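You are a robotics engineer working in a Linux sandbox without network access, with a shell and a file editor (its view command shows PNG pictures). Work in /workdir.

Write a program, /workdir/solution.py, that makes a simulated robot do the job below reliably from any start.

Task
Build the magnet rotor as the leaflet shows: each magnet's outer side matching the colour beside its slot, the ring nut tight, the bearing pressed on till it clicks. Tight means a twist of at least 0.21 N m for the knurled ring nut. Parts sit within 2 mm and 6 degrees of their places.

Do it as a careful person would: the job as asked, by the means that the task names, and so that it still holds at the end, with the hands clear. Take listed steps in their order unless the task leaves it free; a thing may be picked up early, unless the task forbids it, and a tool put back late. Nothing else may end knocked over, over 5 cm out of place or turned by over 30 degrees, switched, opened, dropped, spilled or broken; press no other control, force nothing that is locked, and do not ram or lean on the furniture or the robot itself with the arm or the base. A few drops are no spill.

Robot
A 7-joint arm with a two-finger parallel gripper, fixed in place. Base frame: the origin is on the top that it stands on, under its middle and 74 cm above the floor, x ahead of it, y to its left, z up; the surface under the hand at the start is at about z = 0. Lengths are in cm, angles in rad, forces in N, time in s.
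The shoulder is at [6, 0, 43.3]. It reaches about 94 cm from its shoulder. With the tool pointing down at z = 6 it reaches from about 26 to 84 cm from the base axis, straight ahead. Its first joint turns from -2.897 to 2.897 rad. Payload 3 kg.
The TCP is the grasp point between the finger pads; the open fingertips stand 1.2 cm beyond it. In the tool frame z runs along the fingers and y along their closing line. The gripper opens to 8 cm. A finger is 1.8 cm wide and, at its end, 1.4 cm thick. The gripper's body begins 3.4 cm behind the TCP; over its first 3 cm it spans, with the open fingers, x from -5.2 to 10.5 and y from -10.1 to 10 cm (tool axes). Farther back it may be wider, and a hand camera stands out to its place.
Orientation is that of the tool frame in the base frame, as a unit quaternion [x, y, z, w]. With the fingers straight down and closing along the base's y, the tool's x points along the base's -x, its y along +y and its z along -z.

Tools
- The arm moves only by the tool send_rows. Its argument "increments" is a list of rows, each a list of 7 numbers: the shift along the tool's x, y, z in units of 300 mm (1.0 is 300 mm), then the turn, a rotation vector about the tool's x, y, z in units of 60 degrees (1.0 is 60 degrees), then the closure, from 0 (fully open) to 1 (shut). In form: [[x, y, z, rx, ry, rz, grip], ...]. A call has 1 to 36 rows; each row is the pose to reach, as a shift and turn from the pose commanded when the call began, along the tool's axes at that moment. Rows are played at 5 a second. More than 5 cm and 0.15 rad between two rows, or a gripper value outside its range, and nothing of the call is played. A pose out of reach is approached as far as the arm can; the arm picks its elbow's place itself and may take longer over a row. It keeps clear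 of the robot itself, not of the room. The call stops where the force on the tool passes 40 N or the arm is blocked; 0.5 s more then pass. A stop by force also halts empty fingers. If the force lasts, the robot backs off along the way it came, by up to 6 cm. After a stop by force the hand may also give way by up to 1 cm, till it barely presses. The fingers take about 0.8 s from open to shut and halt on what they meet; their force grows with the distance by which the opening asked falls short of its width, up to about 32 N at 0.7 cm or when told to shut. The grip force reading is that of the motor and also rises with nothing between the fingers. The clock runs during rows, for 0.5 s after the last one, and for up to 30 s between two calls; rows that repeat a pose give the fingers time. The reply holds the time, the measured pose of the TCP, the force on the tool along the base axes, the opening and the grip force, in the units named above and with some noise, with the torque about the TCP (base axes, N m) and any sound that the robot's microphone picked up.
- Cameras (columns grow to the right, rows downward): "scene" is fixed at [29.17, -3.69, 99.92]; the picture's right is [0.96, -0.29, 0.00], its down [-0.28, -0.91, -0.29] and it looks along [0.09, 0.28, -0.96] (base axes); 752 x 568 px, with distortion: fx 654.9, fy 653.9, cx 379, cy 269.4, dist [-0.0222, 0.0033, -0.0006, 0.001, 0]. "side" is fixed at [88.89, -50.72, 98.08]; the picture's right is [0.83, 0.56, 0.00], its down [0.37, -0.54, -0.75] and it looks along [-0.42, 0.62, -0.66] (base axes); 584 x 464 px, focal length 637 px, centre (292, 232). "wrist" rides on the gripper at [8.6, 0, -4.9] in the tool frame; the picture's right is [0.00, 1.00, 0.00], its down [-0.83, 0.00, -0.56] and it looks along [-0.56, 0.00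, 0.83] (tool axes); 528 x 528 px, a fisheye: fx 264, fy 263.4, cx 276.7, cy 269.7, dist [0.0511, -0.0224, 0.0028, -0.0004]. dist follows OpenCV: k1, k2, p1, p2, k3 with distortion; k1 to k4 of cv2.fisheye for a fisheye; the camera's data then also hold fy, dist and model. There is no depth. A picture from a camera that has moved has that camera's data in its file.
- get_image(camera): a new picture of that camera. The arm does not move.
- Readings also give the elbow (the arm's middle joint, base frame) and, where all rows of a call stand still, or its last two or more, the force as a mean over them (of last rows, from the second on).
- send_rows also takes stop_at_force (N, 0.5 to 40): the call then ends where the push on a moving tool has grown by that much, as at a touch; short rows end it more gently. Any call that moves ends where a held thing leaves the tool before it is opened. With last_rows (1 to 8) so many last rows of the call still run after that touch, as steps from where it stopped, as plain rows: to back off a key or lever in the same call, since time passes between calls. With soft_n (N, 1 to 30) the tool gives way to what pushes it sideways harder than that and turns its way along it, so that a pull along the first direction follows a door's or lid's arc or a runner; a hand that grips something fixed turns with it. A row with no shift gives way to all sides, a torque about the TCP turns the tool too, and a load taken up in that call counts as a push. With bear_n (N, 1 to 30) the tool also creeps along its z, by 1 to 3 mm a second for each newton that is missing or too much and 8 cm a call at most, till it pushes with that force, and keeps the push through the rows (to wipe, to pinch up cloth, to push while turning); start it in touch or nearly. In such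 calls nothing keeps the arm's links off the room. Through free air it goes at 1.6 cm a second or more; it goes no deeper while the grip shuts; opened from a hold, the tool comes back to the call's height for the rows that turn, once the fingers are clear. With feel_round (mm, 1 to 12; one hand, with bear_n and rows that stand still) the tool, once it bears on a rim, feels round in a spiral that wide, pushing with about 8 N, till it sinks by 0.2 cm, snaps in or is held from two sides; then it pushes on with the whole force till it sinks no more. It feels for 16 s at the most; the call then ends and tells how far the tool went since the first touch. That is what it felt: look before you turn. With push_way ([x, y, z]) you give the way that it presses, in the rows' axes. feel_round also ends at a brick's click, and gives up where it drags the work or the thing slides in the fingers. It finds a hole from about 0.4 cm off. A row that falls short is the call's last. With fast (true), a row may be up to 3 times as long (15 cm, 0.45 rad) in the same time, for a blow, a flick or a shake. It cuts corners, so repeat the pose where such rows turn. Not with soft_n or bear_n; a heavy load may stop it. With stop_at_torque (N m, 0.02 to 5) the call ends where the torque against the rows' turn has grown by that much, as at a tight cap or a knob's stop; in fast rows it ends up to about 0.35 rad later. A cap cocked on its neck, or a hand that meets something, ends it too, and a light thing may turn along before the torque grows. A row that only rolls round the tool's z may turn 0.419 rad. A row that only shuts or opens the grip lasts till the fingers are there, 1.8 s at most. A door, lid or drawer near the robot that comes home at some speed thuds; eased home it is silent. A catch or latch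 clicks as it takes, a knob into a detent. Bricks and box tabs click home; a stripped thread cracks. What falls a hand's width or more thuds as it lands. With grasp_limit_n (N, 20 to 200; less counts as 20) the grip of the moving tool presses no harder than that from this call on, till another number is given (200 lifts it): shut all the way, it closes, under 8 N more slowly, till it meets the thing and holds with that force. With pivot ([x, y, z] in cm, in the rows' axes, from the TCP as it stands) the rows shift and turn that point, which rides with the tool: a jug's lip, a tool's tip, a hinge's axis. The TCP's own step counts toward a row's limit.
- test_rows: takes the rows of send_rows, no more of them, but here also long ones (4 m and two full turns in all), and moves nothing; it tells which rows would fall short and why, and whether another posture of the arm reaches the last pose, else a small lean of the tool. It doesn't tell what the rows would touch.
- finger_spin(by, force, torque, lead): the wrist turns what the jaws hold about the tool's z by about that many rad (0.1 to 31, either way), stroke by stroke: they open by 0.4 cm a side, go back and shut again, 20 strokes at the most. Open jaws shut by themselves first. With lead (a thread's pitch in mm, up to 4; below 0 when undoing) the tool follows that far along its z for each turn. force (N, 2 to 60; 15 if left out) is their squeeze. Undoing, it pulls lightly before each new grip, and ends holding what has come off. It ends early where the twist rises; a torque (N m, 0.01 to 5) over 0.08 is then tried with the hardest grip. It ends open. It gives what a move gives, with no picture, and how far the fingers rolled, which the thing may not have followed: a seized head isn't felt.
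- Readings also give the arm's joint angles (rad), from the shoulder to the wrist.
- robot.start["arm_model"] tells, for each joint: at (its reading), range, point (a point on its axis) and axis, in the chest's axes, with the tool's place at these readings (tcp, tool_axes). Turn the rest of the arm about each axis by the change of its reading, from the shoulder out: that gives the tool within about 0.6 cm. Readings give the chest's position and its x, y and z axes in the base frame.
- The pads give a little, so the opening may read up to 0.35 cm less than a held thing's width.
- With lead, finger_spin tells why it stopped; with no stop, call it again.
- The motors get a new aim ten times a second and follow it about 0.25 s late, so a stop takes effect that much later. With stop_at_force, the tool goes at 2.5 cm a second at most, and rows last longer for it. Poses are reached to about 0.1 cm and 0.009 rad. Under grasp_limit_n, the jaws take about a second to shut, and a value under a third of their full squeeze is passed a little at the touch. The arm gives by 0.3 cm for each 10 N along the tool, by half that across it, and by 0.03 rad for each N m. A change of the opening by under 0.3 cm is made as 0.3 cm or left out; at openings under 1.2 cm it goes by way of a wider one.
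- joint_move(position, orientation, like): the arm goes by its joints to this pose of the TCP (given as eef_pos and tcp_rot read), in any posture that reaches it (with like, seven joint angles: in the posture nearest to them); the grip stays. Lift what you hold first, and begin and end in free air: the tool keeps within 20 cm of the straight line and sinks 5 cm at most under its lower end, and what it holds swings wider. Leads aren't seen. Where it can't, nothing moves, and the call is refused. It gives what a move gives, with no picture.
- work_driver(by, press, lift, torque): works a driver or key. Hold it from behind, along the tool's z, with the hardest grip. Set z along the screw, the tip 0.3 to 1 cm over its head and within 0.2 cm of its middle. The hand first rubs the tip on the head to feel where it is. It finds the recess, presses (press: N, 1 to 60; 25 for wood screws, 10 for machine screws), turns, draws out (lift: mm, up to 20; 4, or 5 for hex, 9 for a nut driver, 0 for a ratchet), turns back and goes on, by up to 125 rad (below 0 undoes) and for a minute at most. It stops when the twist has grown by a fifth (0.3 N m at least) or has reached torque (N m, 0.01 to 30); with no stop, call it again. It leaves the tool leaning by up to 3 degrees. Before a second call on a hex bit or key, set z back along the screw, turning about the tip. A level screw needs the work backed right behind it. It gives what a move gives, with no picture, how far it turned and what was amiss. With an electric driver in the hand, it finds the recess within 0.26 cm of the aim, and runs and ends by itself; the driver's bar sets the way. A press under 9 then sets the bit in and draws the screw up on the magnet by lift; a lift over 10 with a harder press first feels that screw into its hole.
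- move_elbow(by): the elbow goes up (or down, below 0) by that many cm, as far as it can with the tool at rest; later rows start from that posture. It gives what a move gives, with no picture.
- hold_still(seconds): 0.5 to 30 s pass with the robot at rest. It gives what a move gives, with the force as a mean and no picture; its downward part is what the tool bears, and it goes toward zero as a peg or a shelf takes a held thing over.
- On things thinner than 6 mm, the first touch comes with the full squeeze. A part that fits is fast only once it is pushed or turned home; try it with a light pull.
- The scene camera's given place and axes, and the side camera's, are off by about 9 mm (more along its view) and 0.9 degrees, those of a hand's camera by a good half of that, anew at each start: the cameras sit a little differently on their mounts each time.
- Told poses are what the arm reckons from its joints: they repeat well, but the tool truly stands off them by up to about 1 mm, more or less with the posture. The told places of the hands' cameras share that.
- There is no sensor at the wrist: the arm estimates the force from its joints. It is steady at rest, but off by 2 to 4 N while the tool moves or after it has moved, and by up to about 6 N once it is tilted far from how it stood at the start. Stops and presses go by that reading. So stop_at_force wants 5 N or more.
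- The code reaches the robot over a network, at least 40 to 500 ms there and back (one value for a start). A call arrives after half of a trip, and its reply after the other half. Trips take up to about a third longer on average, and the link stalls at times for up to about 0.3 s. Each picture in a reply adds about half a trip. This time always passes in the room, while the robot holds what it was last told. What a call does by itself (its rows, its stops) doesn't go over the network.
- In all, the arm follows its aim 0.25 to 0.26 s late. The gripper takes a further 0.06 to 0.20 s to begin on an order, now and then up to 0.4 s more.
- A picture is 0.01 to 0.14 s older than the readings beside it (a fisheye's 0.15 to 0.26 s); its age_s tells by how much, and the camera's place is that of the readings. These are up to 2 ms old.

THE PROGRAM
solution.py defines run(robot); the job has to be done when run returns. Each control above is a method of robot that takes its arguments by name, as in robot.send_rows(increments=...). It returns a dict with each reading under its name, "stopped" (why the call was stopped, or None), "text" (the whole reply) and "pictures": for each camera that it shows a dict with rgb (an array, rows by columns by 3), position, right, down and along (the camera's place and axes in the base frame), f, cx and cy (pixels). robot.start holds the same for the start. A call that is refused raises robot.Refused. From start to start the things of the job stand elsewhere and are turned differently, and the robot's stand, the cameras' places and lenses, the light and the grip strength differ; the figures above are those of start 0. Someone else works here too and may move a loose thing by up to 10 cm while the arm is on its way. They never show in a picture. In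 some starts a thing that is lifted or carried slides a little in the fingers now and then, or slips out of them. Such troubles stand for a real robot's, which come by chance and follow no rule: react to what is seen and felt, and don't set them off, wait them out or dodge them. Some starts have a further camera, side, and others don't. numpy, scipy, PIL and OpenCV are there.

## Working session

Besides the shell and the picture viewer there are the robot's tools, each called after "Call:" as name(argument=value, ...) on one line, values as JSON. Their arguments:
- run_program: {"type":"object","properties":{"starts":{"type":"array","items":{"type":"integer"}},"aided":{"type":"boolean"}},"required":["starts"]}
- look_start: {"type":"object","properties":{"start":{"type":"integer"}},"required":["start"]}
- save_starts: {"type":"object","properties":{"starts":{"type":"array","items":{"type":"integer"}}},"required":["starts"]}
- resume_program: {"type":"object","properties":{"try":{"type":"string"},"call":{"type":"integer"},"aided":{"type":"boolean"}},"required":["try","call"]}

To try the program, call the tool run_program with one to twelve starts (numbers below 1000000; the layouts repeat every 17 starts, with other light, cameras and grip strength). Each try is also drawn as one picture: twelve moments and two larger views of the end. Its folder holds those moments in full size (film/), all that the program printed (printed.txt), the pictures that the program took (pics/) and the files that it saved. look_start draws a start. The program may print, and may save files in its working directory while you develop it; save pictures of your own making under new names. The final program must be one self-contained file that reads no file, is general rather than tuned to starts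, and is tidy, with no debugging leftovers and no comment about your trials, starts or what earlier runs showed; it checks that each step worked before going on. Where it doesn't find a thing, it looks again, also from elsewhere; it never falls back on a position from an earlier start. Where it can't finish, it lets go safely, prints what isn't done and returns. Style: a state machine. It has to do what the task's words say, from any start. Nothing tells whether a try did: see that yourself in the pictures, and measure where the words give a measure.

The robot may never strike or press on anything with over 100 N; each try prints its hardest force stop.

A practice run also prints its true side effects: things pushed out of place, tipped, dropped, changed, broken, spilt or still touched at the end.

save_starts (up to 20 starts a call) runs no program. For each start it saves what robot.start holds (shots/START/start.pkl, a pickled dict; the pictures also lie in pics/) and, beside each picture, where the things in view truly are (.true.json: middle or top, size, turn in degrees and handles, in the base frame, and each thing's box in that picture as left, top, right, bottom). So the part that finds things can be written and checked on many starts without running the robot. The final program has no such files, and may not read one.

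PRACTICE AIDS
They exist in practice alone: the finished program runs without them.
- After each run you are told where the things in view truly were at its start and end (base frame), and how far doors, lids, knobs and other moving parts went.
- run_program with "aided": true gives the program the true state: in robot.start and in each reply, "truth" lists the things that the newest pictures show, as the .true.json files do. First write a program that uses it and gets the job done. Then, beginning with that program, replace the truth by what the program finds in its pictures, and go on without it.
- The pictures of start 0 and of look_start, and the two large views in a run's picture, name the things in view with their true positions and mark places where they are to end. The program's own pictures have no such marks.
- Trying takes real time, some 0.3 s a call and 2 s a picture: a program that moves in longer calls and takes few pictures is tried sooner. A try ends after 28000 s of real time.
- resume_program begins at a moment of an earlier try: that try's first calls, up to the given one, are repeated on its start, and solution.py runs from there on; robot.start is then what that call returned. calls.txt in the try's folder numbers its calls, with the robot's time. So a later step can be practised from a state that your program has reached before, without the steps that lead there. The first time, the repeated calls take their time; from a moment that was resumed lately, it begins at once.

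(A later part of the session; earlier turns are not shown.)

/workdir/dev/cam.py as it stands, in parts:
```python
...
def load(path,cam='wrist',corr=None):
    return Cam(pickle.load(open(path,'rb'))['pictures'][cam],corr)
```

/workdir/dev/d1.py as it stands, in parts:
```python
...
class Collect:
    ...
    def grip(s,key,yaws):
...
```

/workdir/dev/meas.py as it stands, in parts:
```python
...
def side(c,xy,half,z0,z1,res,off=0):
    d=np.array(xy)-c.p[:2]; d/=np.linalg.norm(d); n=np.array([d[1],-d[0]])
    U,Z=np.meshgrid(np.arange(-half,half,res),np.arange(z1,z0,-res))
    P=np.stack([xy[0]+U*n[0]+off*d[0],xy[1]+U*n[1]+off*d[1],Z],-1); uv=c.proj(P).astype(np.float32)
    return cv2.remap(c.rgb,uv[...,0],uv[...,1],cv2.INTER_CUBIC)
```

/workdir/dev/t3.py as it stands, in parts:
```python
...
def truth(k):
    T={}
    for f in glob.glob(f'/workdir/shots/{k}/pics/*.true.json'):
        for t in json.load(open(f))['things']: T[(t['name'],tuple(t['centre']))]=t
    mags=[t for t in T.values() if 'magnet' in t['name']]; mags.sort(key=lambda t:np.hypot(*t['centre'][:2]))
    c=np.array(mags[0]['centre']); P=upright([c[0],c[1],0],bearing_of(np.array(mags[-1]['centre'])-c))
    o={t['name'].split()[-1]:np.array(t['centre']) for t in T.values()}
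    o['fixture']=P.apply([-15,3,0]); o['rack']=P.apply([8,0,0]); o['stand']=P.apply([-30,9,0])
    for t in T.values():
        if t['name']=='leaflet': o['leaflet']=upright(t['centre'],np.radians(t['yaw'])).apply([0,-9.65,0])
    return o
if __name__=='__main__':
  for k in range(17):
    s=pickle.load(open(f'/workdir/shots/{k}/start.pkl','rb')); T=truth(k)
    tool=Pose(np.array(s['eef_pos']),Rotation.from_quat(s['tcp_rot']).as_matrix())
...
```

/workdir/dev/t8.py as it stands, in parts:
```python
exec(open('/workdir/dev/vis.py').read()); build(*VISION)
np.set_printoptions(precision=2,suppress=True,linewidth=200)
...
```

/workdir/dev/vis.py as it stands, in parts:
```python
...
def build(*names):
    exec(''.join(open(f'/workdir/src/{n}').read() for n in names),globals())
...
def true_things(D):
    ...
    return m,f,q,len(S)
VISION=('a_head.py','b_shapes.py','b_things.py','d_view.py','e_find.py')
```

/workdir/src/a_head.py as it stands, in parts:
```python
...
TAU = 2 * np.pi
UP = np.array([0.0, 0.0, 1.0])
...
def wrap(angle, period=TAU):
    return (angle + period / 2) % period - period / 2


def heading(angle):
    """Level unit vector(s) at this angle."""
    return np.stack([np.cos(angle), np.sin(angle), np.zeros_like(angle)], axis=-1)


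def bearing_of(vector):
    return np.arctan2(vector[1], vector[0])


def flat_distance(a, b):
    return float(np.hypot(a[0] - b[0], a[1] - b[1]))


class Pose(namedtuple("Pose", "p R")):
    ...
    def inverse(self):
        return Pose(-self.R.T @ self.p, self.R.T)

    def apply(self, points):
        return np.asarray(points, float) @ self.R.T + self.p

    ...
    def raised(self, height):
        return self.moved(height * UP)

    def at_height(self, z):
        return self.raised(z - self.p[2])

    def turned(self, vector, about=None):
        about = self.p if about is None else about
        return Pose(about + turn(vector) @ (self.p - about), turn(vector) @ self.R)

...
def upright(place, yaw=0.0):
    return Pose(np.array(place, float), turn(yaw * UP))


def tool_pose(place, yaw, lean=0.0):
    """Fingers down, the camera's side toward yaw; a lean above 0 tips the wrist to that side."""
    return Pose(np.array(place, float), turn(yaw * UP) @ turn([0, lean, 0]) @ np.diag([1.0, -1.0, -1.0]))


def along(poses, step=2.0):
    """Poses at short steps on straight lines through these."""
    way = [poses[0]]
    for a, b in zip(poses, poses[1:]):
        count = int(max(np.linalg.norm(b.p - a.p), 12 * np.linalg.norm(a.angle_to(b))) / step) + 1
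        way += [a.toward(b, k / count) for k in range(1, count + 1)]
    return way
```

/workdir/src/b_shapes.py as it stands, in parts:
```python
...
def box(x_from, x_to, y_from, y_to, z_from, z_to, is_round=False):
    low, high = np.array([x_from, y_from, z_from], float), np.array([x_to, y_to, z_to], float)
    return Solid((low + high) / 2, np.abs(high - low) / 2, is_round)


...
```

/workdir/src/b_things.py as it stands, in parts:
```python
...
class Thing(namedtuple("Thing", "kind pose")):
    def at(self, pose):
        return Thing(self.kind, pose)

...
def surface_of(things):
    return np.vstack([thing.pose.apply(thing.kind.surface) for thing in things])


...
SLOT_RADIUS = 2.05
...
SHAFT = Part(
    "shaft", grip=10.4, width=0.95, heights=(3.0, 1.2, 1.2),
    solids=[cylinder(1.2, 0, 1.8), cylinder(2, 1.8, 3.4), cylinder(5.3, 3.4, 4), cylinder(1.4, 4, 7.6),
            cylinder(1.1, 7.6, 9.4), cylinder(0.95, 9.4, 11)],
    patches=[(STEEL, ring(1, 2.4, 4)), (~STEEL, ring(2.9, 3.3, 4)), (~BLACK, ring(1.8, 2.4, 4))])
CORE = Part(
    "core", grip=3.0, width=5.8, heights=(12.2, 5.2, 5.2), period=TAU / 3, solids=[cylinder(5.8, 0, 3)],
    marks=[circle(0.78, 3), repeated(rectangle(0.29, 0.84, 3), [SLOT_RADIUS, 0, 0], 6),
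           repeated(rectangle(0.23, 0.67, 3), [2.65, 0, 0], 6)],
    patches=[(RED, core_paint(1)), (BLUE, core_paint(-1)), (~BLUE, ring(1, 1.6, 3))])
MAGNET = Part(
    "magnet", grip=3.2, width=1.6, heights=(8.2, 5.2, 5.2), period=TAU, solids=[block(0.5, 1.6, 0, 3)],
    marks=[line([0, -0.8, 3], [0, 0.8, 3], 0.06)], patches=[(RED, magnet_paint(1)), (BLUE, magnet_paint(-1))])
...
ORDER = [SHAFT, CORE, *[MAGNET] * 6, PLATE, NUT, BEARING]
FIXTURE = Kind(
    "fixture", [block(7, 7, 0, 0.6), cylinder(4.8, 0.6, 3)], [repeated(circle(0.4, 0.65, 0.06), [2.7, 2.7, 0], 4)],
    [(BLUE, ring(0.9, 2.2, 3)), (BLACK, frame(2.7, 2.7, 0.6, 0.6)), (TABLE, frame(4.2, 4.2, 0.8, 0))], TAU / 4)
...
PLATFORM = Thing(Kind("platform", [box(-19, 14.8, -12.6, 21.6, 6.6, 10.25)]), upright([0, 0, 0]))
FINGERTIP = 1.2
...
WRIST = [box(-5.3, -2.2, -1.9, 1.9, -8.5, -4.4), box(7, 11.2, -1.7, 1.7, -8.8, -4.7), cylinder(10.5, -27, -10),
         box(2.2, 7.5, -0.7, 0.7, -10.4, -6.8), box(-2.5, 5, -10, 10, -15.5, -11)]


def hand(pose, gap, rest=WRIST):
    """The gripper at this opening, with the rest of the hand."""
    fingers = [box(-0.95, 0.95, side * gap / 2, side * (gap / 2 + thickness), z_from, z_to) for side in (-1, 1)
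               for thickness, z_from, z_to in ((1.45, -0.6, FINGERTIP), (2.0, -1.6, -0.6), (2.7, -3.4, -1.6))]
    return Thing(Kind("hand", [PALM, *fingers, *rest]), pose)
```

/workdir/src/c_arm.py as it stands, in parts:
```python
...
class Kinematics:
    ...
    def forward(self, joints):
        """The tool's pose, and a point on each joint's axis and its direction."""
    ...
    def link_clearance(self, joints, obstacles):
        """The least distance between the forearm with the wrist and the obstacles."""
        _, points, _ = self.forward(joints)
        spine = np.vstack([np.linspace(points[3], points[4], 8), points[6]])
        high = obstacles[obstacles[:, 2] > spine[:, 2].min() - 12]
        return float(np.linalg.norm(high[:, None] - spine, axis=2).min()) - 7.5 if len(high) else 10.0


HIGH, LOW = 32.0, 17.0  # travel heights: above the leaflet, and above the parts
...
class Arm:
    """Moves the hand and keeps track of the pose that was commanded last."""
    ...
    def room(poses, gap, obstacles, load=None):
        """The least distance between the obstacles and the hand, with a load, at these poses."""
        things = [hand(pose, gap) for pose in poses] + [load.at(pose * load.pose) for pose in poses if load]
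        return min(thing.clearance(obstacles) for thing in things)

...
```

View /workdir/pics/a.png

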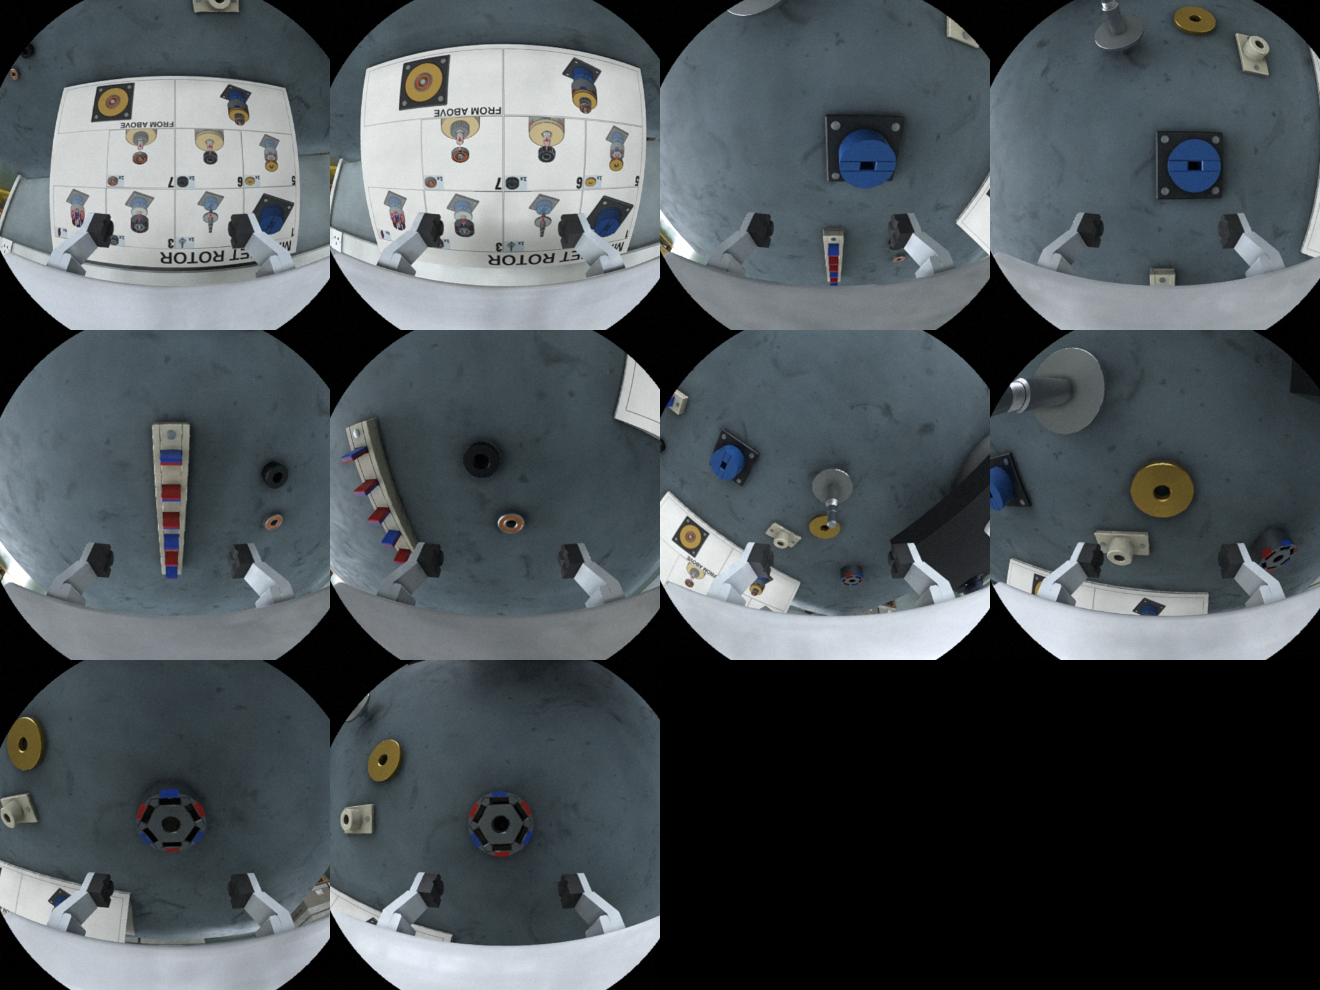

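```bash
cd /workdir; cat > src/f_bench.py <<'E'


# ---------------------------------------------------------------- the bench and the ways over it

Plan = namedtuple("Plan", "cost part gap route seats")


class Bench:
    """Where everything is, as last seen."""

    def __init__(self):
        self.fixed = {PLATFORM.kind: PLATFORM}
        self.loose = []  # the parts that wait for their turn
        self.rotor = []  # the parts that are mounted, in their order
        self.slots = []  # the numbers of the core's slots that are still empty

    def things(self, *but):
        return [thing for thing in [*self.fixed.values(), *self.loose, *self.rotor]
                if not any(thing is other for other in but)]

    def obstacles(self, *but):
        return surface_of(self.things(*but))

    def replace(self, old, new=None):
        for parts in (self.loose, self.rotor):
            parts[:] = [new if part is old else part for part in parts if new or part is not old]

    def base_of(self, kind):
        """The thing that a part goes into or onto."""
        return self.fixed[FIXTURE] if kind is SHAFT else self.rotor[1 if kind is MAGNET else 0]

    def seats(self, kind):
        """The poses in which a part may end."""
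        base = self.base_of(kind).pose
        if kind is MAGNET:  # the even slots have red beside them, and a magnet's red side is its +x
            slot = self.slots[0]
            return [upright(base.p, base.yaw + slot * TAU / 6) * upright([SLOT_RADIUS, 0, 0], slot * np.pi)]
        place = base.p if kind is SHAFT else base.apply(SHAFT.height * UP)
        count = 6 if kind is CORE else 12
        return [upright(place, self.fixed[FIXTURE].pose.yaw + k * TAU / count).at_height(kind.seat)
                for k in range(count)]


class Planner:
    """Chooses grips and ways that the arm can reach and that keep the hand clear of everything."""

    LEANS = (0.0, 0.2, -0.2, 0.35, -0.35, 0.5, -0.5, -0.65, -0.8)
    HOVER = 4.0
    KEY_SEARCH = -3.6  # how far the shaft may have to be turned until its flats find the pocket

    def __init__(self, arm, bench):
        self.arm, self.bench = arm, bench

    def awkwardness(self, pose, room):
        """Grows as the hand gets cramped, and as its camera turns away from the robot."""
        inward = bearing_of(self.arm.kinematics.shoulder - pose.p)
        return 1.5 * max(0.0, 1 - room / 1.8) ** 2 + 0.05 * abs(wrap(pose.yaw - inward))

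    def cheapest(self, ways, gap, obstacles, load=None):
        """Of several lists of poses, the route through the one that suits the arm best; None if none does."""
        rooms = (self.arm.room(along(way, 3.0), gap, obstacles) for way in ways)
        options = [(self.awkwardness(way[0], room), way) for way, room in zip(ways, rooms) if room > 0.15]
        best = None
        for cost, way in sorted(options, key=lambda option: option[0]):
            if best and cost >= best.cost:
                break
            route = self.arm.route(way, gap, obstacles, load)
            if route and (best is None or cost + route.cost < best.cost):
                best = route._replace(cost=cost + route.cost)
        return best

    def view(self, place, height, swivel=0.0, aside=0.0):
        """The route to a pose that looks down on a place; swivel turns the camera away from the robot's side."""
        shoulder = self.arm.kinematics.shoulder * [1, 1, 0]
        outward = bearing_of(place - shoulder)
        yaw = outward + np.pi + swivel
        over = shoulder + np.clip(flat_distance(place, shoulder), 30, 66) * heading(outward)
        pose, obstacles = tool_pose(over + aside * heading(yaw) + height * UP, yaw), self.bench.obstacles()
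        return self.arm.route([pose], 8.0, obstacles) if self.arm.room([pose], 8.0, obstacles) > 2.5 else None

    def grips(self, part, lean):
        """The tool's poses round a part at this lean, where the table leaves room for the hand."""
        lowest = FINGERTIP * np.cos(lean) + 0.9 * abs(np.sin(lean)) + 0.15
        place = part.pose.p + max(part.kind.grip, lowest) * UP
        count = 2 if part.kind is MAGNET else 24
        poses = [tool_pose(place, part.pose.yaw + k * TAU / count, lean) for k in range(count)]
        return [pose for pose in poses if pose.apply(HAND_CORNERS)[:, 2].min() > 0.8]

    def pick(self, parts, seats):
        """The best way to take one of these parts so that it can be put on one of the seats."""
        best = None
        for lean in self.LEANS:
            for part in parts:
                if best and 1.2 * abs(lean) >= best.cost:
                    return best
                gap, obstacles = min(8.0, part.kind.width + 1.4), self.bench.obstacles(part)
                ways = [[grip.raised(self.HOVER), grip] for grip in self.grips(part, lean)]
                for group in ([way] for way in ways) if part.kind is MAGNET else [ways]:
                    route = self.cheapest(group, gap, obstacles)
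                    onward = route and self.place(part.at(route.way[-1].inverse() * part.pose), seats, part)
                    cost = 1.2 * abs(lean) + route.cost + 0.5 * onward.cost if onward else np.inf
                    if cost < (best.cost if best else np.inf):
                        best = Plan(cost, part, gap, route, seats)
        return best

    def place(self, load, seats, *but):
        """The route that brings a held part over one of its seats and down as far as the hand has room."""
        kind, obstacles, ways = load.kind, self.bench.obstacles(*but), []
        gap = kind.width + 0.8
        for seat in seats:
            hover, low = (seat.at_height(z) * load.pose.inverse() for z in (kind.entry + 1.5, kind.rest))
            while self.arm.room([low], gap, obstacles) < 0.2 and low.p[2] < hover.p[2] - 2.7:
                low = low.raised(0.15)
            turns = np.linspace(0, self.KEY_SEARCH, 5)[1:] if kind is SHAFT else []
            ways.append([hover, low, *(low.turned(angle * UP, seat.p) for angle in turns)])
        return self.cheapest(ways, gap, obstacles, load)

    def over(self, part, place, gap, yaws):
        """The route that brings the upright tool down to a place at a mounted part."""
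        poses = [tool_pose(place, yaw) for yaw in yaws]
        return self.cheapest([[pose.raised(3.0), pose.raised(0.5)] for pose in poses], gap, self.bench.obstacles(part))
E
python - <<'E'
s=open('/workdir/src/b_things.py').read()
s=s.replace('''box(2.2, 7.5, -0.7, 0.7, -10.4, -6.8), box(-2.5, 5, -10, 10, -15.5, -11)]
''','''box(2.2, 7.5, -0.7, 0.7, -10.4, -6.8), box(-2.5, 5, -10, 10, -15.5, -11)]
HAND_CORNERS = [[11.2, 0, -4.7], [-5.3, 0, -4.4]]  # what comes lowest when the tool leans
''')
open('/workdir/src/b_things.py','w').write(s)
E
cat > dev/t9.py <<'E'
exec(open('/workdir/dev/vis.py').read())
build('a_head.py','b_shapes.py','b_things.py','c_arm.py','d_view.py','e_find.py','f_bench.py')
class R:
    class Refused(Exception): pass
def layout(k):
    r=R(); r.start=pickle.load(open(f'/workdir/shots/{k}/start.pkl','rb')); T={}
    for f in glob.glob(f'/workdir/shots/{k}/pics/*.true.json'):
        j=json.load(open(f)); j=j if isinstance(j,list) else j['things']
        for t in j: T[(t['name'],tuple(np.round(t['centre'][:2])))]=t
    return r,true_things(dict(truth=list(T.values())))
if __name__=='__main__':
  for k in map(int,sys.argv[1:]):
    r,T=layout(k); a=Arm(r); a.travel_height=LOW; b=Bench(); p=Planner(a,b); t0=time.time()
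    for t in T.values():
        if isinstance(t.kind,Part): b.loose.append(t)
        else: b.fixed[t.kind]=t
    out=[]
    for kind in ORDER:
        if kind is MAGNET and len(b.rotor)==2:
            c=b.rotor[1].pose; rad=bearing_of(c.p-a.kinematics.shoulder)
            b.slots=sorted(range(6),key=lambda s:-abs(np.cos(c.yaw+s*TAU/6-rad)))
        parts=[t for t in b.loose if t.kind is kind]
        if not parts: out.append(kind.name[:2]+' absent'); 
        pl=p.pick(parts,b.seats(kind))
        if pl is None: out.append(kind.name[:2]+' NONE')
        else:
            g=pl.route.way[-1]; out.append(f"{kind.name[:2]} {pl.cost:.1f}/{np.arcsin(np.clip(-g.R[2,0],-1,1)):.2f}".replace('/0.00','').replace('/-0.00','')); b.replace(pl.part)
        b.rotor.append(Thing(kind,b.seats(kind)[0]))
        if kind is MAGNET: b.slots.pop(0)
    print(k,len(T),' '.join(out),f'{time.time()-t0:.0f}s',flush=True)
E
(python dev/t9.py 0 1 2 3 4 5 6 7 8 > /tmp/o1 2>&1 &  python dev/t9.py 9 10 11 12 13 14 15 16 > /tmp/o2 2>&1; wait); cat /tmp/o1 /tmp/o2
```

```text
0 15 sh 0.4 co NONE ma 1.4/0.35 ma 1.3/-0.35 ma 1.3/-0.35 ma 1.5/0.35 ma 1.4/-0.35 ma 1.4/-0.35 pl NONE ri 0.2 be 0.3 66s
1 15 sh 0.5/-0.35 co NONE ma 1.3/-0.35 ma 1.5/0.35 ma 1.5/-0.35 ma 1.3/-0.35 ma 1.3/-0.35 ma 1.4/0.35 pl NONE ri 1.9/-0.65 be 0.3 87s
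2 14 sh 0.1 co NONE ma 1.4/0.35 ma 1.3/-0.35 ma 1.3/-0.35 ma 1.4/0.35 ma 1.4/-0.35 ma 1.4/-0.35 pl NONE ri 0.2 be 0.3 48s
3 14 sh 0.1 co NONE ma 1.3/-0.35 ma 1.4/0.35 ma 1.4/0.35 ma 1.3/-0.35 ma 1.3/-0.35 ma NONE pl NONE ri 0.2 be 0.3 60s
4 15 sh 0.1 co NONE ma 1.4/0.35 ma 1.3/-0.35 ma 1.3/-0.35 ma 1.4/0.35 ma 1.4/-0.35 ma 1.4/-0.35 pl NONE ri 0.5/-0.20 be 0.3 60s
5 14 sh 0.1 co NONE ma 1.3/-0.35 ma 1.5/0.35 ma 1.4/0.35 ma 1.3/-0.35 ma 1.4/-0.35 ma 1.3/0.35 pl NONE ri 0.6/0.20 be 0.3 53s
6 14 sh 0.1 co NONE ma 1.3/-0.35 ma 1.5/0.35 ma 1.3/-0.35 ma 1.4/0.35 ma 1.4/-0.35 ma 1.4/-0.35 pl NONE ri 0.2 be 0.3 52s
7 14 sh 0.1 co NONE ma 1.3/-0.35 ma 1.5/-0.35 ma 1.3/-0.35 ma 1.5/-0.35 ma 1.4/-0.35 ma 1.4/-0.35 pl NONE ri 0.2 be 0.3 51s
8 15 sh 0.1 co NONE ma 1.4/0.35 ma 1.3/-0.35 ma 1.3/-0.35 ma 1.4/0.35 ma 1.3/-0.35 ma 1.4/-0.35 pl NONE ri 0.2 be 0.3 67s
9 14 sh 0.1 co NONE ma 1.3/-0.35 ma 1.5/0.35 ma 1.3/-0.35 ma 1.4/0.35 ma 1.4/-0.35 ma 1.4/-0.35 pl NONE ri 1.7/-0.65 be 0.3 51s
10 14 sh 0.0 co NONE ma 1.5/0.35 ma 1.3/-0.35 ma 1.3/-0.35 ma 1.5/0.35 ma 1.4/-0.35 ma 1.4/-0.35 pl NONE ri 0.2 be 0.3 64s
11 15 sh 0.1 co NONE ma 1.3/-0.35 ma 1.5/-0.35 ma 1.3/-0.35 ma 1.4/-0.35 ma 1.3/0.35 ma 1.5/-0.35 pl NONE ri 0.5/-0.20 be 0.3 63s
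12 15 sh 0.1 co NONE ma 1.4/0.35 ma 1.3/-0.35 ma 1.3/-0.35 ma 1.5/0.35 ma 1.5/-0.35 ma 1.4/-0.35 pl NONE ri 1.6/-0.65 be 0.3 69s
13 15 sh 0.1 co NONE ma 1.4/0.35 ma 1.3/-0.35 ma 1.3/-0.35 ma 1.4/0.35 ma 1.4/-0.35 ma 1.4/-0.35 pl NONE ri 0.5/-0.20 be 0.3 61s
14 14 sh 0.1 co NONE ma 1.4/0.35 ma 1.3/-0.35 ma 1.3/-0.35 ma 1.4/0.35 ma 1.4/-0.35 ma 1.4/-0.35 pl NONE ri 0.2 be 0.3 40s
15 15 sh 0.1 co NONE ma 1.3/-0.35 ma 1.4/0.35 ma 1.3/0.35 ma 1.3/-0.35 ma 1.3/0.35 ma 1.3/0.35 pl NONE ri 0.5/-0.20 be 0.3 50s
16 14 sh 0.4/-0.20 co NONE ma 1.3/-0.35 ma 1.5/-0.35 ma 1.3/-0.35 ma 1.5/-0.35 ma 1.4/-0.35 ma 1.4/-0.35 pl NONE ri 0.2 be 0.3 58s
```

```bash
cd /workdir; cat > /tmp/t.py <<'E'
__name__='x'
exec(open('/workdir/dev/t9.py').read())
r,T=layout(10); a=Arm(r); a.travel_height=LOW; b=Bench(); p=Planner(a,b)
for t in T.values():
    if isinstance(t.kind,Part): b.loose.append(t)
    else: b.fixed[t.kind]=t
b.replace(T['shaft']); b.rotor.append(Thing(SHAFT,b.seats(SHAFT)[0]))
c=T['core']; g=p.grips(c,0.0)[0]; O=b.obstacles(c); print(len(O))
print(a.room([g],7.2,O), p.cheapest([[g.raised(4),g]],7.2,O))
load=c.at(g.inverse()*c.pose); s=b.seats(CORE)[0]
for z in (13.7,9,7,6,5.2):
    q=s.at_height(z)*load.pose.inverse(); print(z,q.p,a.room([q],6.6,O))
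E
python /tmp/t.py
```

```text
2009
6.899999999999999 Route(way=[Pose(p=array([37.43073955,  8.7923699 , 17.        ]), R=array([[ 0.93969262,  0.34202014,  0.        ],
       [ 0.34202014, -0.93969262,  0.        ],
       [ 0.        ,  0.        , -1.        ]])), Pose(p=array([27.8,  6.1,  7. ]), R=array([[ 0.93969262,  0.34202014,  0.        ],
       [ 0.34202014, -0.93969262,  0.        ],
       [ 0.        ,  0.        , -1.        ]])), Pose(p=array([27.8,  6.1,  3. ]), R=array([[ 0.93969262,  0.34202014,  0.        ],
       [ 0.34202014, -0.93969262,  0.        ],
       [ 0.        ,  0.        , -1.        ]]))], joints=array([-1.57272751,  0.60155444,  1.55006068,  2.84798017, -1.18853407,
        0.65569013, -2.41646765]), cost=np.float64(0.6032563740909407))
13.7 [52.31471863 -4.27207794 16.7       ] 4.3440332641451995
9 [52.31471863 -4.27207794 12.        ] 2.761262706971164
7 [52.31471863 -4.27207794 10.        ] 1.2000000000000028
6 [52.31471863 -4.27207794  9.        ] 0.20000000000000284
5.2 [52.31471863 -4.27207794  8.2       ] -0.5999999999999979
```

```bash
cd /workdir; cat >> /tmp/t.py <<'E'
print(p.place(load,b.seats(CORE),c))
print(p.pick([c],b.seats(CORE)))
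print([round(a.room([g.raised(4),g],7.2,O),1) for g in p.grips(c,0.0)])
E
python /tmp/t.py | tail -22
```

```text
2009
6.899999999999999 Route(way=[Pose(p=array([37.43073955,  8.7923699 , 17.        ]), R=array([[ 0.93969262,  0.34202014,  0.        ],
       [ 0.34202014, -0.93969262,  0.        ],
       [ 0.        ,  0.        , -1.        ]])), Pose(p=array([27.8,  6.1,  7. ]), R=array([[ 0.93969262,  0.34202014,  0.        ],
       [ 0.34202014, -0.93969262,  0.        ],
       [ 0.        ,  0.        , -1.        ]])), Pose(p=array([27.8,  6.1,  3. ]), R=array([[ 0.93969262,  0.34202014,  0.        ],
       [ 0.34202014, -0.93969262,  0.        ],
       [ 0.        ,  0.        , -1.        ]]))], joints=array([-1.57272751,  0.60155444,  1.55006068,  2.84798017, -1.18853407,
        0.65569013, -2.41646765]), cost=np.float64(0.6032563740909407))
13.7 [52.31471863 -4.27207794 16.7       ] 4.3440332641451995
9 [52.31471863 -4.27207794 12.        ] 2.761262706971164
7 [52.31471863 -4.27207794 10.        ] 1.2000000000000028
6 [52.31471863 -4.27207794  9.        ] 0.20000000000000284
5.2 [52.31471863 -4.27207794  8.2       ] -0.5999999999999979
None
None
[np.float64(6.9), np.float64(5.4), np.float64(3.8), np.float64(2.9), np.float64(2.6), np.float64(2.6), np.float64(2.7), np.float64(3.4), np.float64(3.3), np.float64(2.2), np.float64(1.7), np.float64(1.8), np.float64(2.0), np.float64(2.9), np.float64(3.8), np.float64(2.9), np.float64(2.6), np.float64(2.6), np.float64(2.7), np.float64(3.4), np.float64(3.9), np.float64(4.2), np.float64(5.1), np.float64(6.2)]
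```

```bash
cd /workdir; cat >> /tmp/t.py <<'E'
print('----')
oc=p.cheapest
def ch(ways,gap,O,load=None):
    for w in ways[:2]: print([x.p.round(2) for x in w],[round(a.room([q],gap,O),2) for q in along(w,3.0)],a.route(w,gap,O,load) is not None)
    return oc(ways,gap,O,load)
p.cheapest=ch
p.place(load,b.seats(CORE),c)
E
python /tmp/t.py | sed -n '/----/,$p'
```

```text
----
[array([52.31, -4.27, 16.7 ]), array([52.31, -4.27,  9.1 ])] [np.float64(4.34), np.float64(2.93), np.float64(2.75), np.float64(0.3)] False
[array([52.31, -4.27, 16.7 ]), array([52.31, -4.27,  9.1 ])] [np.float64(4.34), np.float64(2.93), np.float64(2.75), np.float64(0.3)] False
```

```bash
cd /workdir; cat >> /tmp/t.py <<'E'
print('====')
t,P,A=a.kinematics.forward(a.joints); print(t.p); print(P.round(1)); print(A.round(2)); print(t.inverse().apply(P).round(1)); print(a.kinematics.low,a.kinematics.high)
E
python /tmp/t.py | sed -n '/====/,$p'
```

```text
====
[ 33.25575187 -36.35086344  33.65708425]
[[  6.    0.   43.3]
 [  6.    0.   43.3]
 [  3.3   3.5  74.6]
 [  8.2  -3.   75.7]
 [ 28.  -29.3  54.4]
 [ 28.  -29.3  54.4]
 [ 33.3 -36.4  43.7]]
[[ 0.    0.    1.  ]
 [ 0.8   0.6   0.  ]
 [-0.08  0.11  0.99]
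 [ 0.8   0.6   0.  ]
 [ 0.42 -0.56 -0.71]
 [ 0.8   0.6   0.  ]
 [-0.    0.   -1.  ]]
[[ 27.3  36.4  -9.6]
 [ 27.3  36.4  -9.6]
 [ 30.   39.9 -40.9]
 [ 25.1  33.4 -42. ]
 [  5.3   7.  -20.7]
 [  5.3   7.  -20.7]
 [ -0.    0.  -10. ]]
[-2.82234 -1.68788 -2.82234  0.14472 -2.82234 -0.3     -3.60774] [2.82234 1.68788 2.82234 2.99687 2.82234 3.08414 2.03694]
```

```bash
cd /workdir; python - <<'E'
s=open('src/c_arm.py').read()
s=s.replace('''        """The least distance between the forearm with the wrist and the obstacles."""''','''        """The least distance between the forearm and the obstacles."""''')
s=s.replace("spine = np.vstack([np.linspace(points[3], points[4], 8), points[6]])","spine = np.linspace(points[3], points[4], 8)")
open('src/c_arm.py','w').write(s)
s=open('src/f_bench.py').read()
s=s.replace('''    def awkwardness(self, pose, room):
        """Grows as the hand gets cramped, and as its camera turns away from the robot."""
        inward = bearing_of(self.arm.kinematics.shoulder - pose.p)
        return 1.5 * max(0.0, 1 - room / 1.8) ** 2 + 0.05 * abs(wrap(pose.yaw - inward))

    def cheapest(self, ways, gap, obstacles, load=None):
        """Of several lists of poses, the route through the one that suits the arm best; None if none does."""
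        rooms = (self.arm.room(along(way, 3.0), gap, obstacles) for way in ways)
        options = [(self.awkwardness(way[0], room), way) for way, room in zip(ways, rooms) if room > 0.15]
        best = None
''','''    def cheapest(self, ways, gap, obstacles, leeway, load=None):
        """Of several lists of poses, the route through the one that suits the arm best; None if none does.

        A way costs more as the hand has less room than the leeway, and as the camera turns away from the robot.
        """
        options, best = [], None
        for way in ways:
            room = self.arm.room(along(way, 3.0), gap, obstacles)
            swivel = wrap(way[0].yaw - bearing_of(self.arm.kinematics.shoulder - way[0].p))
            if room > 0.15:
                options.append((1.5 * max(0.0, 1 - room / leeway) ** 2 + 0.05 * abs(swivel), way))
''')
s=s.replace("route = self.cheapest(group, gap, obstacles)","route = self.cheapest(group, gap, obstacles, 1.0 if part.kind is MAGNET else 1.8)")
s=s.replace("return self.cheapest(ways, gap, obstacles, load)","return self.cheapest(ways, gap, obstacles, 0.3, load)")
s=s.replace('''        poses = [tool_pose(place, yaw) for yaw in yaws]
        return self.cheapest([[pose.raised(3.0), pose.raised(0.5)] for pose in poses], gap, self.bench.obstacles(part))''','''        ways = [[tool_pose(place + height * UP, yaw) for height in (3.0, 0.5)] for yaw in yaws]
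        return self.cheapest(ways, gap, self.bench.obstacles(part), 0.3)''')
open('src/f_bench.py','w').write(s)
E
(python dev/t9.py 0 1 2 3 4 5 6 7 8 > /tmp/o1 2>&1 &  python dev/t9.py 9 10 11 12 13 14 15 16 > /tmp/o2 2>&1; wait); cat /tmp/o1 /tmp/o2
```

```text
0 15 sh 0.4 co 0.0 ma 0.1 ma 0.1 ma 0.1 ma 0.1 ma 0.1 ma 0.2 pl 0.3/-0.20 ri 0.0 be 0.0 16s
1 15 sh 0.5/-0.35 co 0.4 ma 0.1 ma 0.1 ma 0.1 ma 0.1 ma 0.1 ma 0.1 pl 0.5 ri 1.6/-0.65 be 0.0 36s
2 14 sh 0.1 co 0.0 ma 0.1 ma 0.1 ma 0.1 ma 0.1 ma 0.1 ma 0.2 pl 0.2 ri 0.0 be 0.0 4s
3 14 sh 0.1 co 0.0 ma 0.1 ma 0.1 ma 0.1 ma 0.1 ma 0.1 ma 0.1 pl 0.4/-0.20 ri 0.0 be 0.0 11s
4 15 sh 0.1 co 0.0 ma 0.1 ma 0.1 ma 0.1 ma 0.1 ma 0.1 ma 0.2 pl 0.3/-0.20 ri 0.0 be 0.0 7s
5 14 sh 0.1 co 0.2 ma 0.1 ma 0.1 ma 0.1 ma 0.1 ma 0.1 ma 0.1 pl 0.0 ri 0.2 be 0.0 6s
6 14 sh 0.1 co 0.3/-0.20 ma 0.1 ma 0.1 ma 0.1 ma 0.1 ma 0.1 ma 0.2 pl 0.0 ri 0.0 be 0.0 8s
7 14 sh 0.1 co 0.2/-0.20 ma 0.1 ma 0.1 ma 0.1 ma 0.1 ma 0.1 ma 0.2 pl 1.2/0.35 ri 0.0 be 0.0 10s
8 15 sh 0.1 co 0.4/-0.20 ma 0.1 ma 0.1 ma 0.1 ma 0.1 ma 0.1 ma 0.1 pl 0.2/-0.20 ri 0.0 be 0.0 11s
9 14 sh 0.1 co 0.0 ma 0.1 ma 0.1 ma 0.1 ma 0.1 ma 0.1 ma 0.2 pl 0.0 ri 1.2 be 0.0 6s
10 14 sh 0.0 co 0.5 ma 0.1 ma 0.1 ma 0.1 ma 0.1 ma 0.1 ma 0.1 pl 0.2/-0.20 ri 0.0 be 0.0 21s
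11 15 sh 0.1 co 0.3/-0.20 ma 0.1 ma 0.1 ma 0.1 ma 0.1 ma 0.1 ma 0.3 pl 0.0 ri 0.0 be 0.0 8s
12 15 sh 0.1 co 0.4/-0.20 ma 0.1 ma 0.1 ma 0.1 ma 0.1 ma 0.1 ma 0.1 pl 0.2/-0.20 ri 1.3/-0.65 be 0.0 17s
13 15 sh 0.1 co 0.1 ma 0.1 ma 0.1 ma 0.1 ma 0.1 ma 0.1 ma 0.2 pl 0.3/-0.20 ri 0.0 be 0.0 7s
14 14 sh 0.1 co 0.0 ma 0.1 ma 0.1 ma 0.1 ma 0.1 ma 0.1 ma 0.2 pl 1.0/-0.50 ri 0.0 be 0.0 5s
15 15 sh 0.1 co 0.0 ma 0.1 ma 0.1 ma 0.1 ma 0.1 ma 0.3/0.20 ma 0.5/0.35 pl 1.3/-0.80 ri 0.0 be 0.1 8s
16 14 sh 0.4/-0.20 co 0.0 ma 0.1 ma 0.1 ma 0.1 ma 0.1 ma 0.1 ma 0.1 pl 0.4/-0.20 ri 0.0 be 0.0 12s
```

```bash
cd /workdir; cat dev/t7.py dev/t8.py; python - <<'E'
__name__='x'
exec(open('/workdir/dev/t9.py').read())
for k in range(17):
    r,T=layout(k); F=T['fixture'].pose
    print(k,F.p[:2].round(0),round(np.degrees(F.yaw)),{n:tuple(F.inverse().apply(t.pose.p)[:2].round(0).astype(int).tolist()) for n,t in T.items() if n in('shaft','core','plate','nut','bearing','leaflet')}, list(r.start['pictures']))
E
```

```text
exec(open('/workdir/dev/vis.py').read()); build(*VISION)
np.set_printoptions(precision=2,suppress=True,linewidth=200)
for run in sys.argv[1:]:
    D=shots(run); T=true_things(D); by=D['by']; low=[s['view'] for s in D['shots'] if s['tag']=='low']; F=T['fixture'].pose.p
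    hid=[PLATFORM]
    for kind in (LEAFLET_FOOT,FIXTURE,None,RACK,CORE,PLATE,STAND,SHAFT,BEARING,NUT):
        if kind is None: calib(D,by('high')+low,T['fixture']); continue
        t0=time.time(); views=by('high')+(low if kind not in(LEAFLET_FOOT,FIXTURE) else [])
        S=sightings(kind,views,F,45 if kind is not FIXTURE else 6,hid); t=T[kind.name.split()[-1]]
        print(run,kind.name,[round(s,2) for s,_ in S],S[0][1].pose.p-t.pose.p,round(np.degrees(wrap(S[0][1].pose.yaw-t.pose.yaw,kind.period or 1e-9)),1),round(likeness(S[0][1],views,hid),2),round(time.time()-t0,1))
        hid.append(S[0][1])
        if kind is RACK:
            M=[Thing(MAGNET,S[0][1].pose*p) for p in RACK_POCKETS]
            print([[round(likeness(m.at(m.pose.turned(a*UP)),views,hid+[u for u in M if u is not m]),2) for a in(0,np.pi)] for m in M]); hid+=M
exec(open('/workdir/dev/vis.py').read()); build(*VISION)
np.set_printoptions(precision=2,suppress=True,linewidth=200)
ims=[]
for run in sys.argv[1:]:
    D=shots(run); T=true_things(D); by=D['by']; low=[s['view'] for s in D['shots'] if s['tag']=='low']; F=T['fixture']
    for v in by('high')+low:
        S=sightings(FIXTURE,[v],F.pose.p+[1,-1,0],4,[PLATFORM])
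        print(run,[(round(s,2),(t.pose.p-F.pose.p)[:2],round(np.degrees(wrap(t.pose.yaw-F.pose.yaw,TAU/4)))) for s,t in S[:1]])
    calib(D,by('high')+low,F)
    M=[Thing(MAGNET,T['rack'].pose*p).at(T['rack'].pose*p) for p in RACK_POCKETS]
    print([[round(likeness(m.at(m.pose.turned(a*UP).moved([0.1,0.05,0])),by('high')+low,[T['rack']]+[u for u in M if u is not m]),2) for a in(0,np.pi)] for m in M])
    for key in ('magnet0','magnet5'):
        g,h=by(key); t=T[key]; others=[u for k,u in T.items() if k!=key]
        for off in ([0.2,0.15,0],[-0.2,-0.1,0],[0,0,0]):
            u=t.at(t.pose.moved(off)); a,qa=fit(u,[g],freedom(0.2,0.2,yaw=0.03),others); b,qb=fit(u,[h],freedom(0.2,0.2,yaw=0.03),others)
            print(key,(a.pose.p-t.pose.p)[:2],(b.pose.p-t.pose.p)[:2],round(qa,2),round(qb,2),round(likeness(a,[g],others),2),round(likeness(b,[h],others),2))
        ims+=[draw(g,[a],24,8,1.2,others),draw(h,[b],40,5,1.2,others)]
sheet(ims)
0 [40. 29.] 0 {'shaft': (-14, -8), 'plate': (-20, 2), 'core': (-35, 10), 'nut': (17, 8), 'bearing': (24, 10), 'leaflet': (-8, 21)} ['scene', 'wrist', 'side']
1 [ 24. -35.] -90 {'shaft': (-23, 6), 'plate': (-35, 6), 'core': (-13, 3), 'nut': (6, -2), 'bearing': (24, 15), 'leaflet': (3, 22)} ['scene', 'wrist', 'side']
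2 [40. 34.] 0 {'shaft': (-18, -3), 'plate': (-30, 3), 'core': (16, -13), 'nut': (17, 7), 'bearing': (23, 9)} ['scene', 'wrist', 'side']
3 [50. 24.] 0 {'shaft': (-29, 9), 'plate': (-17, -16), 'core': (8, -9), 'nut': (11, 14), 'bearing': (22, 5)} ['scene', 'wrist', 'side']
4 [40. 34.] 0 {'shaft': (0, -14), 'plate': (-30, 1), 'core': (17, 9), 'nut': (9, 4), 'bearing': (31, 2), 'leaflet': (12, 14)} ['scene', 'wrist', 'side']
5 [52. -4.] -45 {'shaft': (-12, 1), 'plate': (-4, 10), 'core': (-25, 4), 'nut': (9, 1), 'bearing': (23, 11)} ['scene', 'wrist', 'side']
6 [40. 34.] 0 {'shaft': (-4, 9), 'plate': (-12, -1), 'core': (-11, -14), 'nut': (6, 11), 'bearing': (19, 17)} ['scene', 'wrist', 'side']
7 [30. 29.] 0 {'shaft': (1, 13), 'plate': (-13, -4), 'core': (4, -15), 'nut': (11, 7), 'bearing': (19, 6)} ['scene', 'wrist', 'side']
8 [ 45. -11.] -45 {'shaft': (1, 11), 'plate': (-32, 16), 'core': (-11, -6), 'nut': (20, 6), 'bearing': (26, 13), 'leaflet': (3, 22)} ['scene', 'wrist', 'side']
9 [40. 34.] 0 {'shaft': (-19, 0), 'plate': (-30, 14), 'core': (-3, -12), 'nut': (7, -1), 'bearing': (17, 6)} ['scene', 'wrist', 'side']
10 [52. -4.] -45 {'shaft': (8, -14), 'plate': (-23, 2), 'core': (-25, -10), 'nut': (9, 9), 'bearing': (15, 15)} ['scene', 'wrist', 'side']
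11 [40. 31.] 45 {'shaft': (3, 4), 'plate': (-2, -13), 'core': (-11, -1), 'nut': (9, 5), 'bearing': (30, 7), 'leaflet': (-4, 19)} ['scene', 'wrist', 'side']
12 [ 34. -40.] -90 {'shaft': (2, -15), 'plate': (-11, -14), 'core': (-20, -10), 'nut': (7, -2), 'bearing': (15, 5), 'leaflet': (-5, 17)} ['scene', 'wrist', 'side']
13 [40. 34.] 0 {'shaft': (-9, 1), 'plate': (-17, -8), 'core': (-5, -10), 'nut': (5, -9), 'bearing': (29, 9), 'leaflet': (-6, 18)} ['scene', 'wrist', 'side']
14 [40. 34.] 0 {'shaft': (-6, 5), 'plate': (-22, -10), 'core': (9, 7), 'nut': (18, 9), 'bearing': (32, 4)} ['scene', 'wrist', 'side']
15 [40. 38.] 45 {'shaft': (-3, 3), 'plate': (-27, 8), 'core': (-1, -12), 'nut': (3, 10), 'bearing': (19, 3), 'leaflet': (9, 19)} ['scene', 'wrist', 'side']
16 [35. 24.] 0 {'shaft': (-14, 1), 'plate': (-15, 1), 'core': (5, 9), 'nut': (21, 11), 'bearing': (15, 11)} ['scene', 'wrist', 'side']
```

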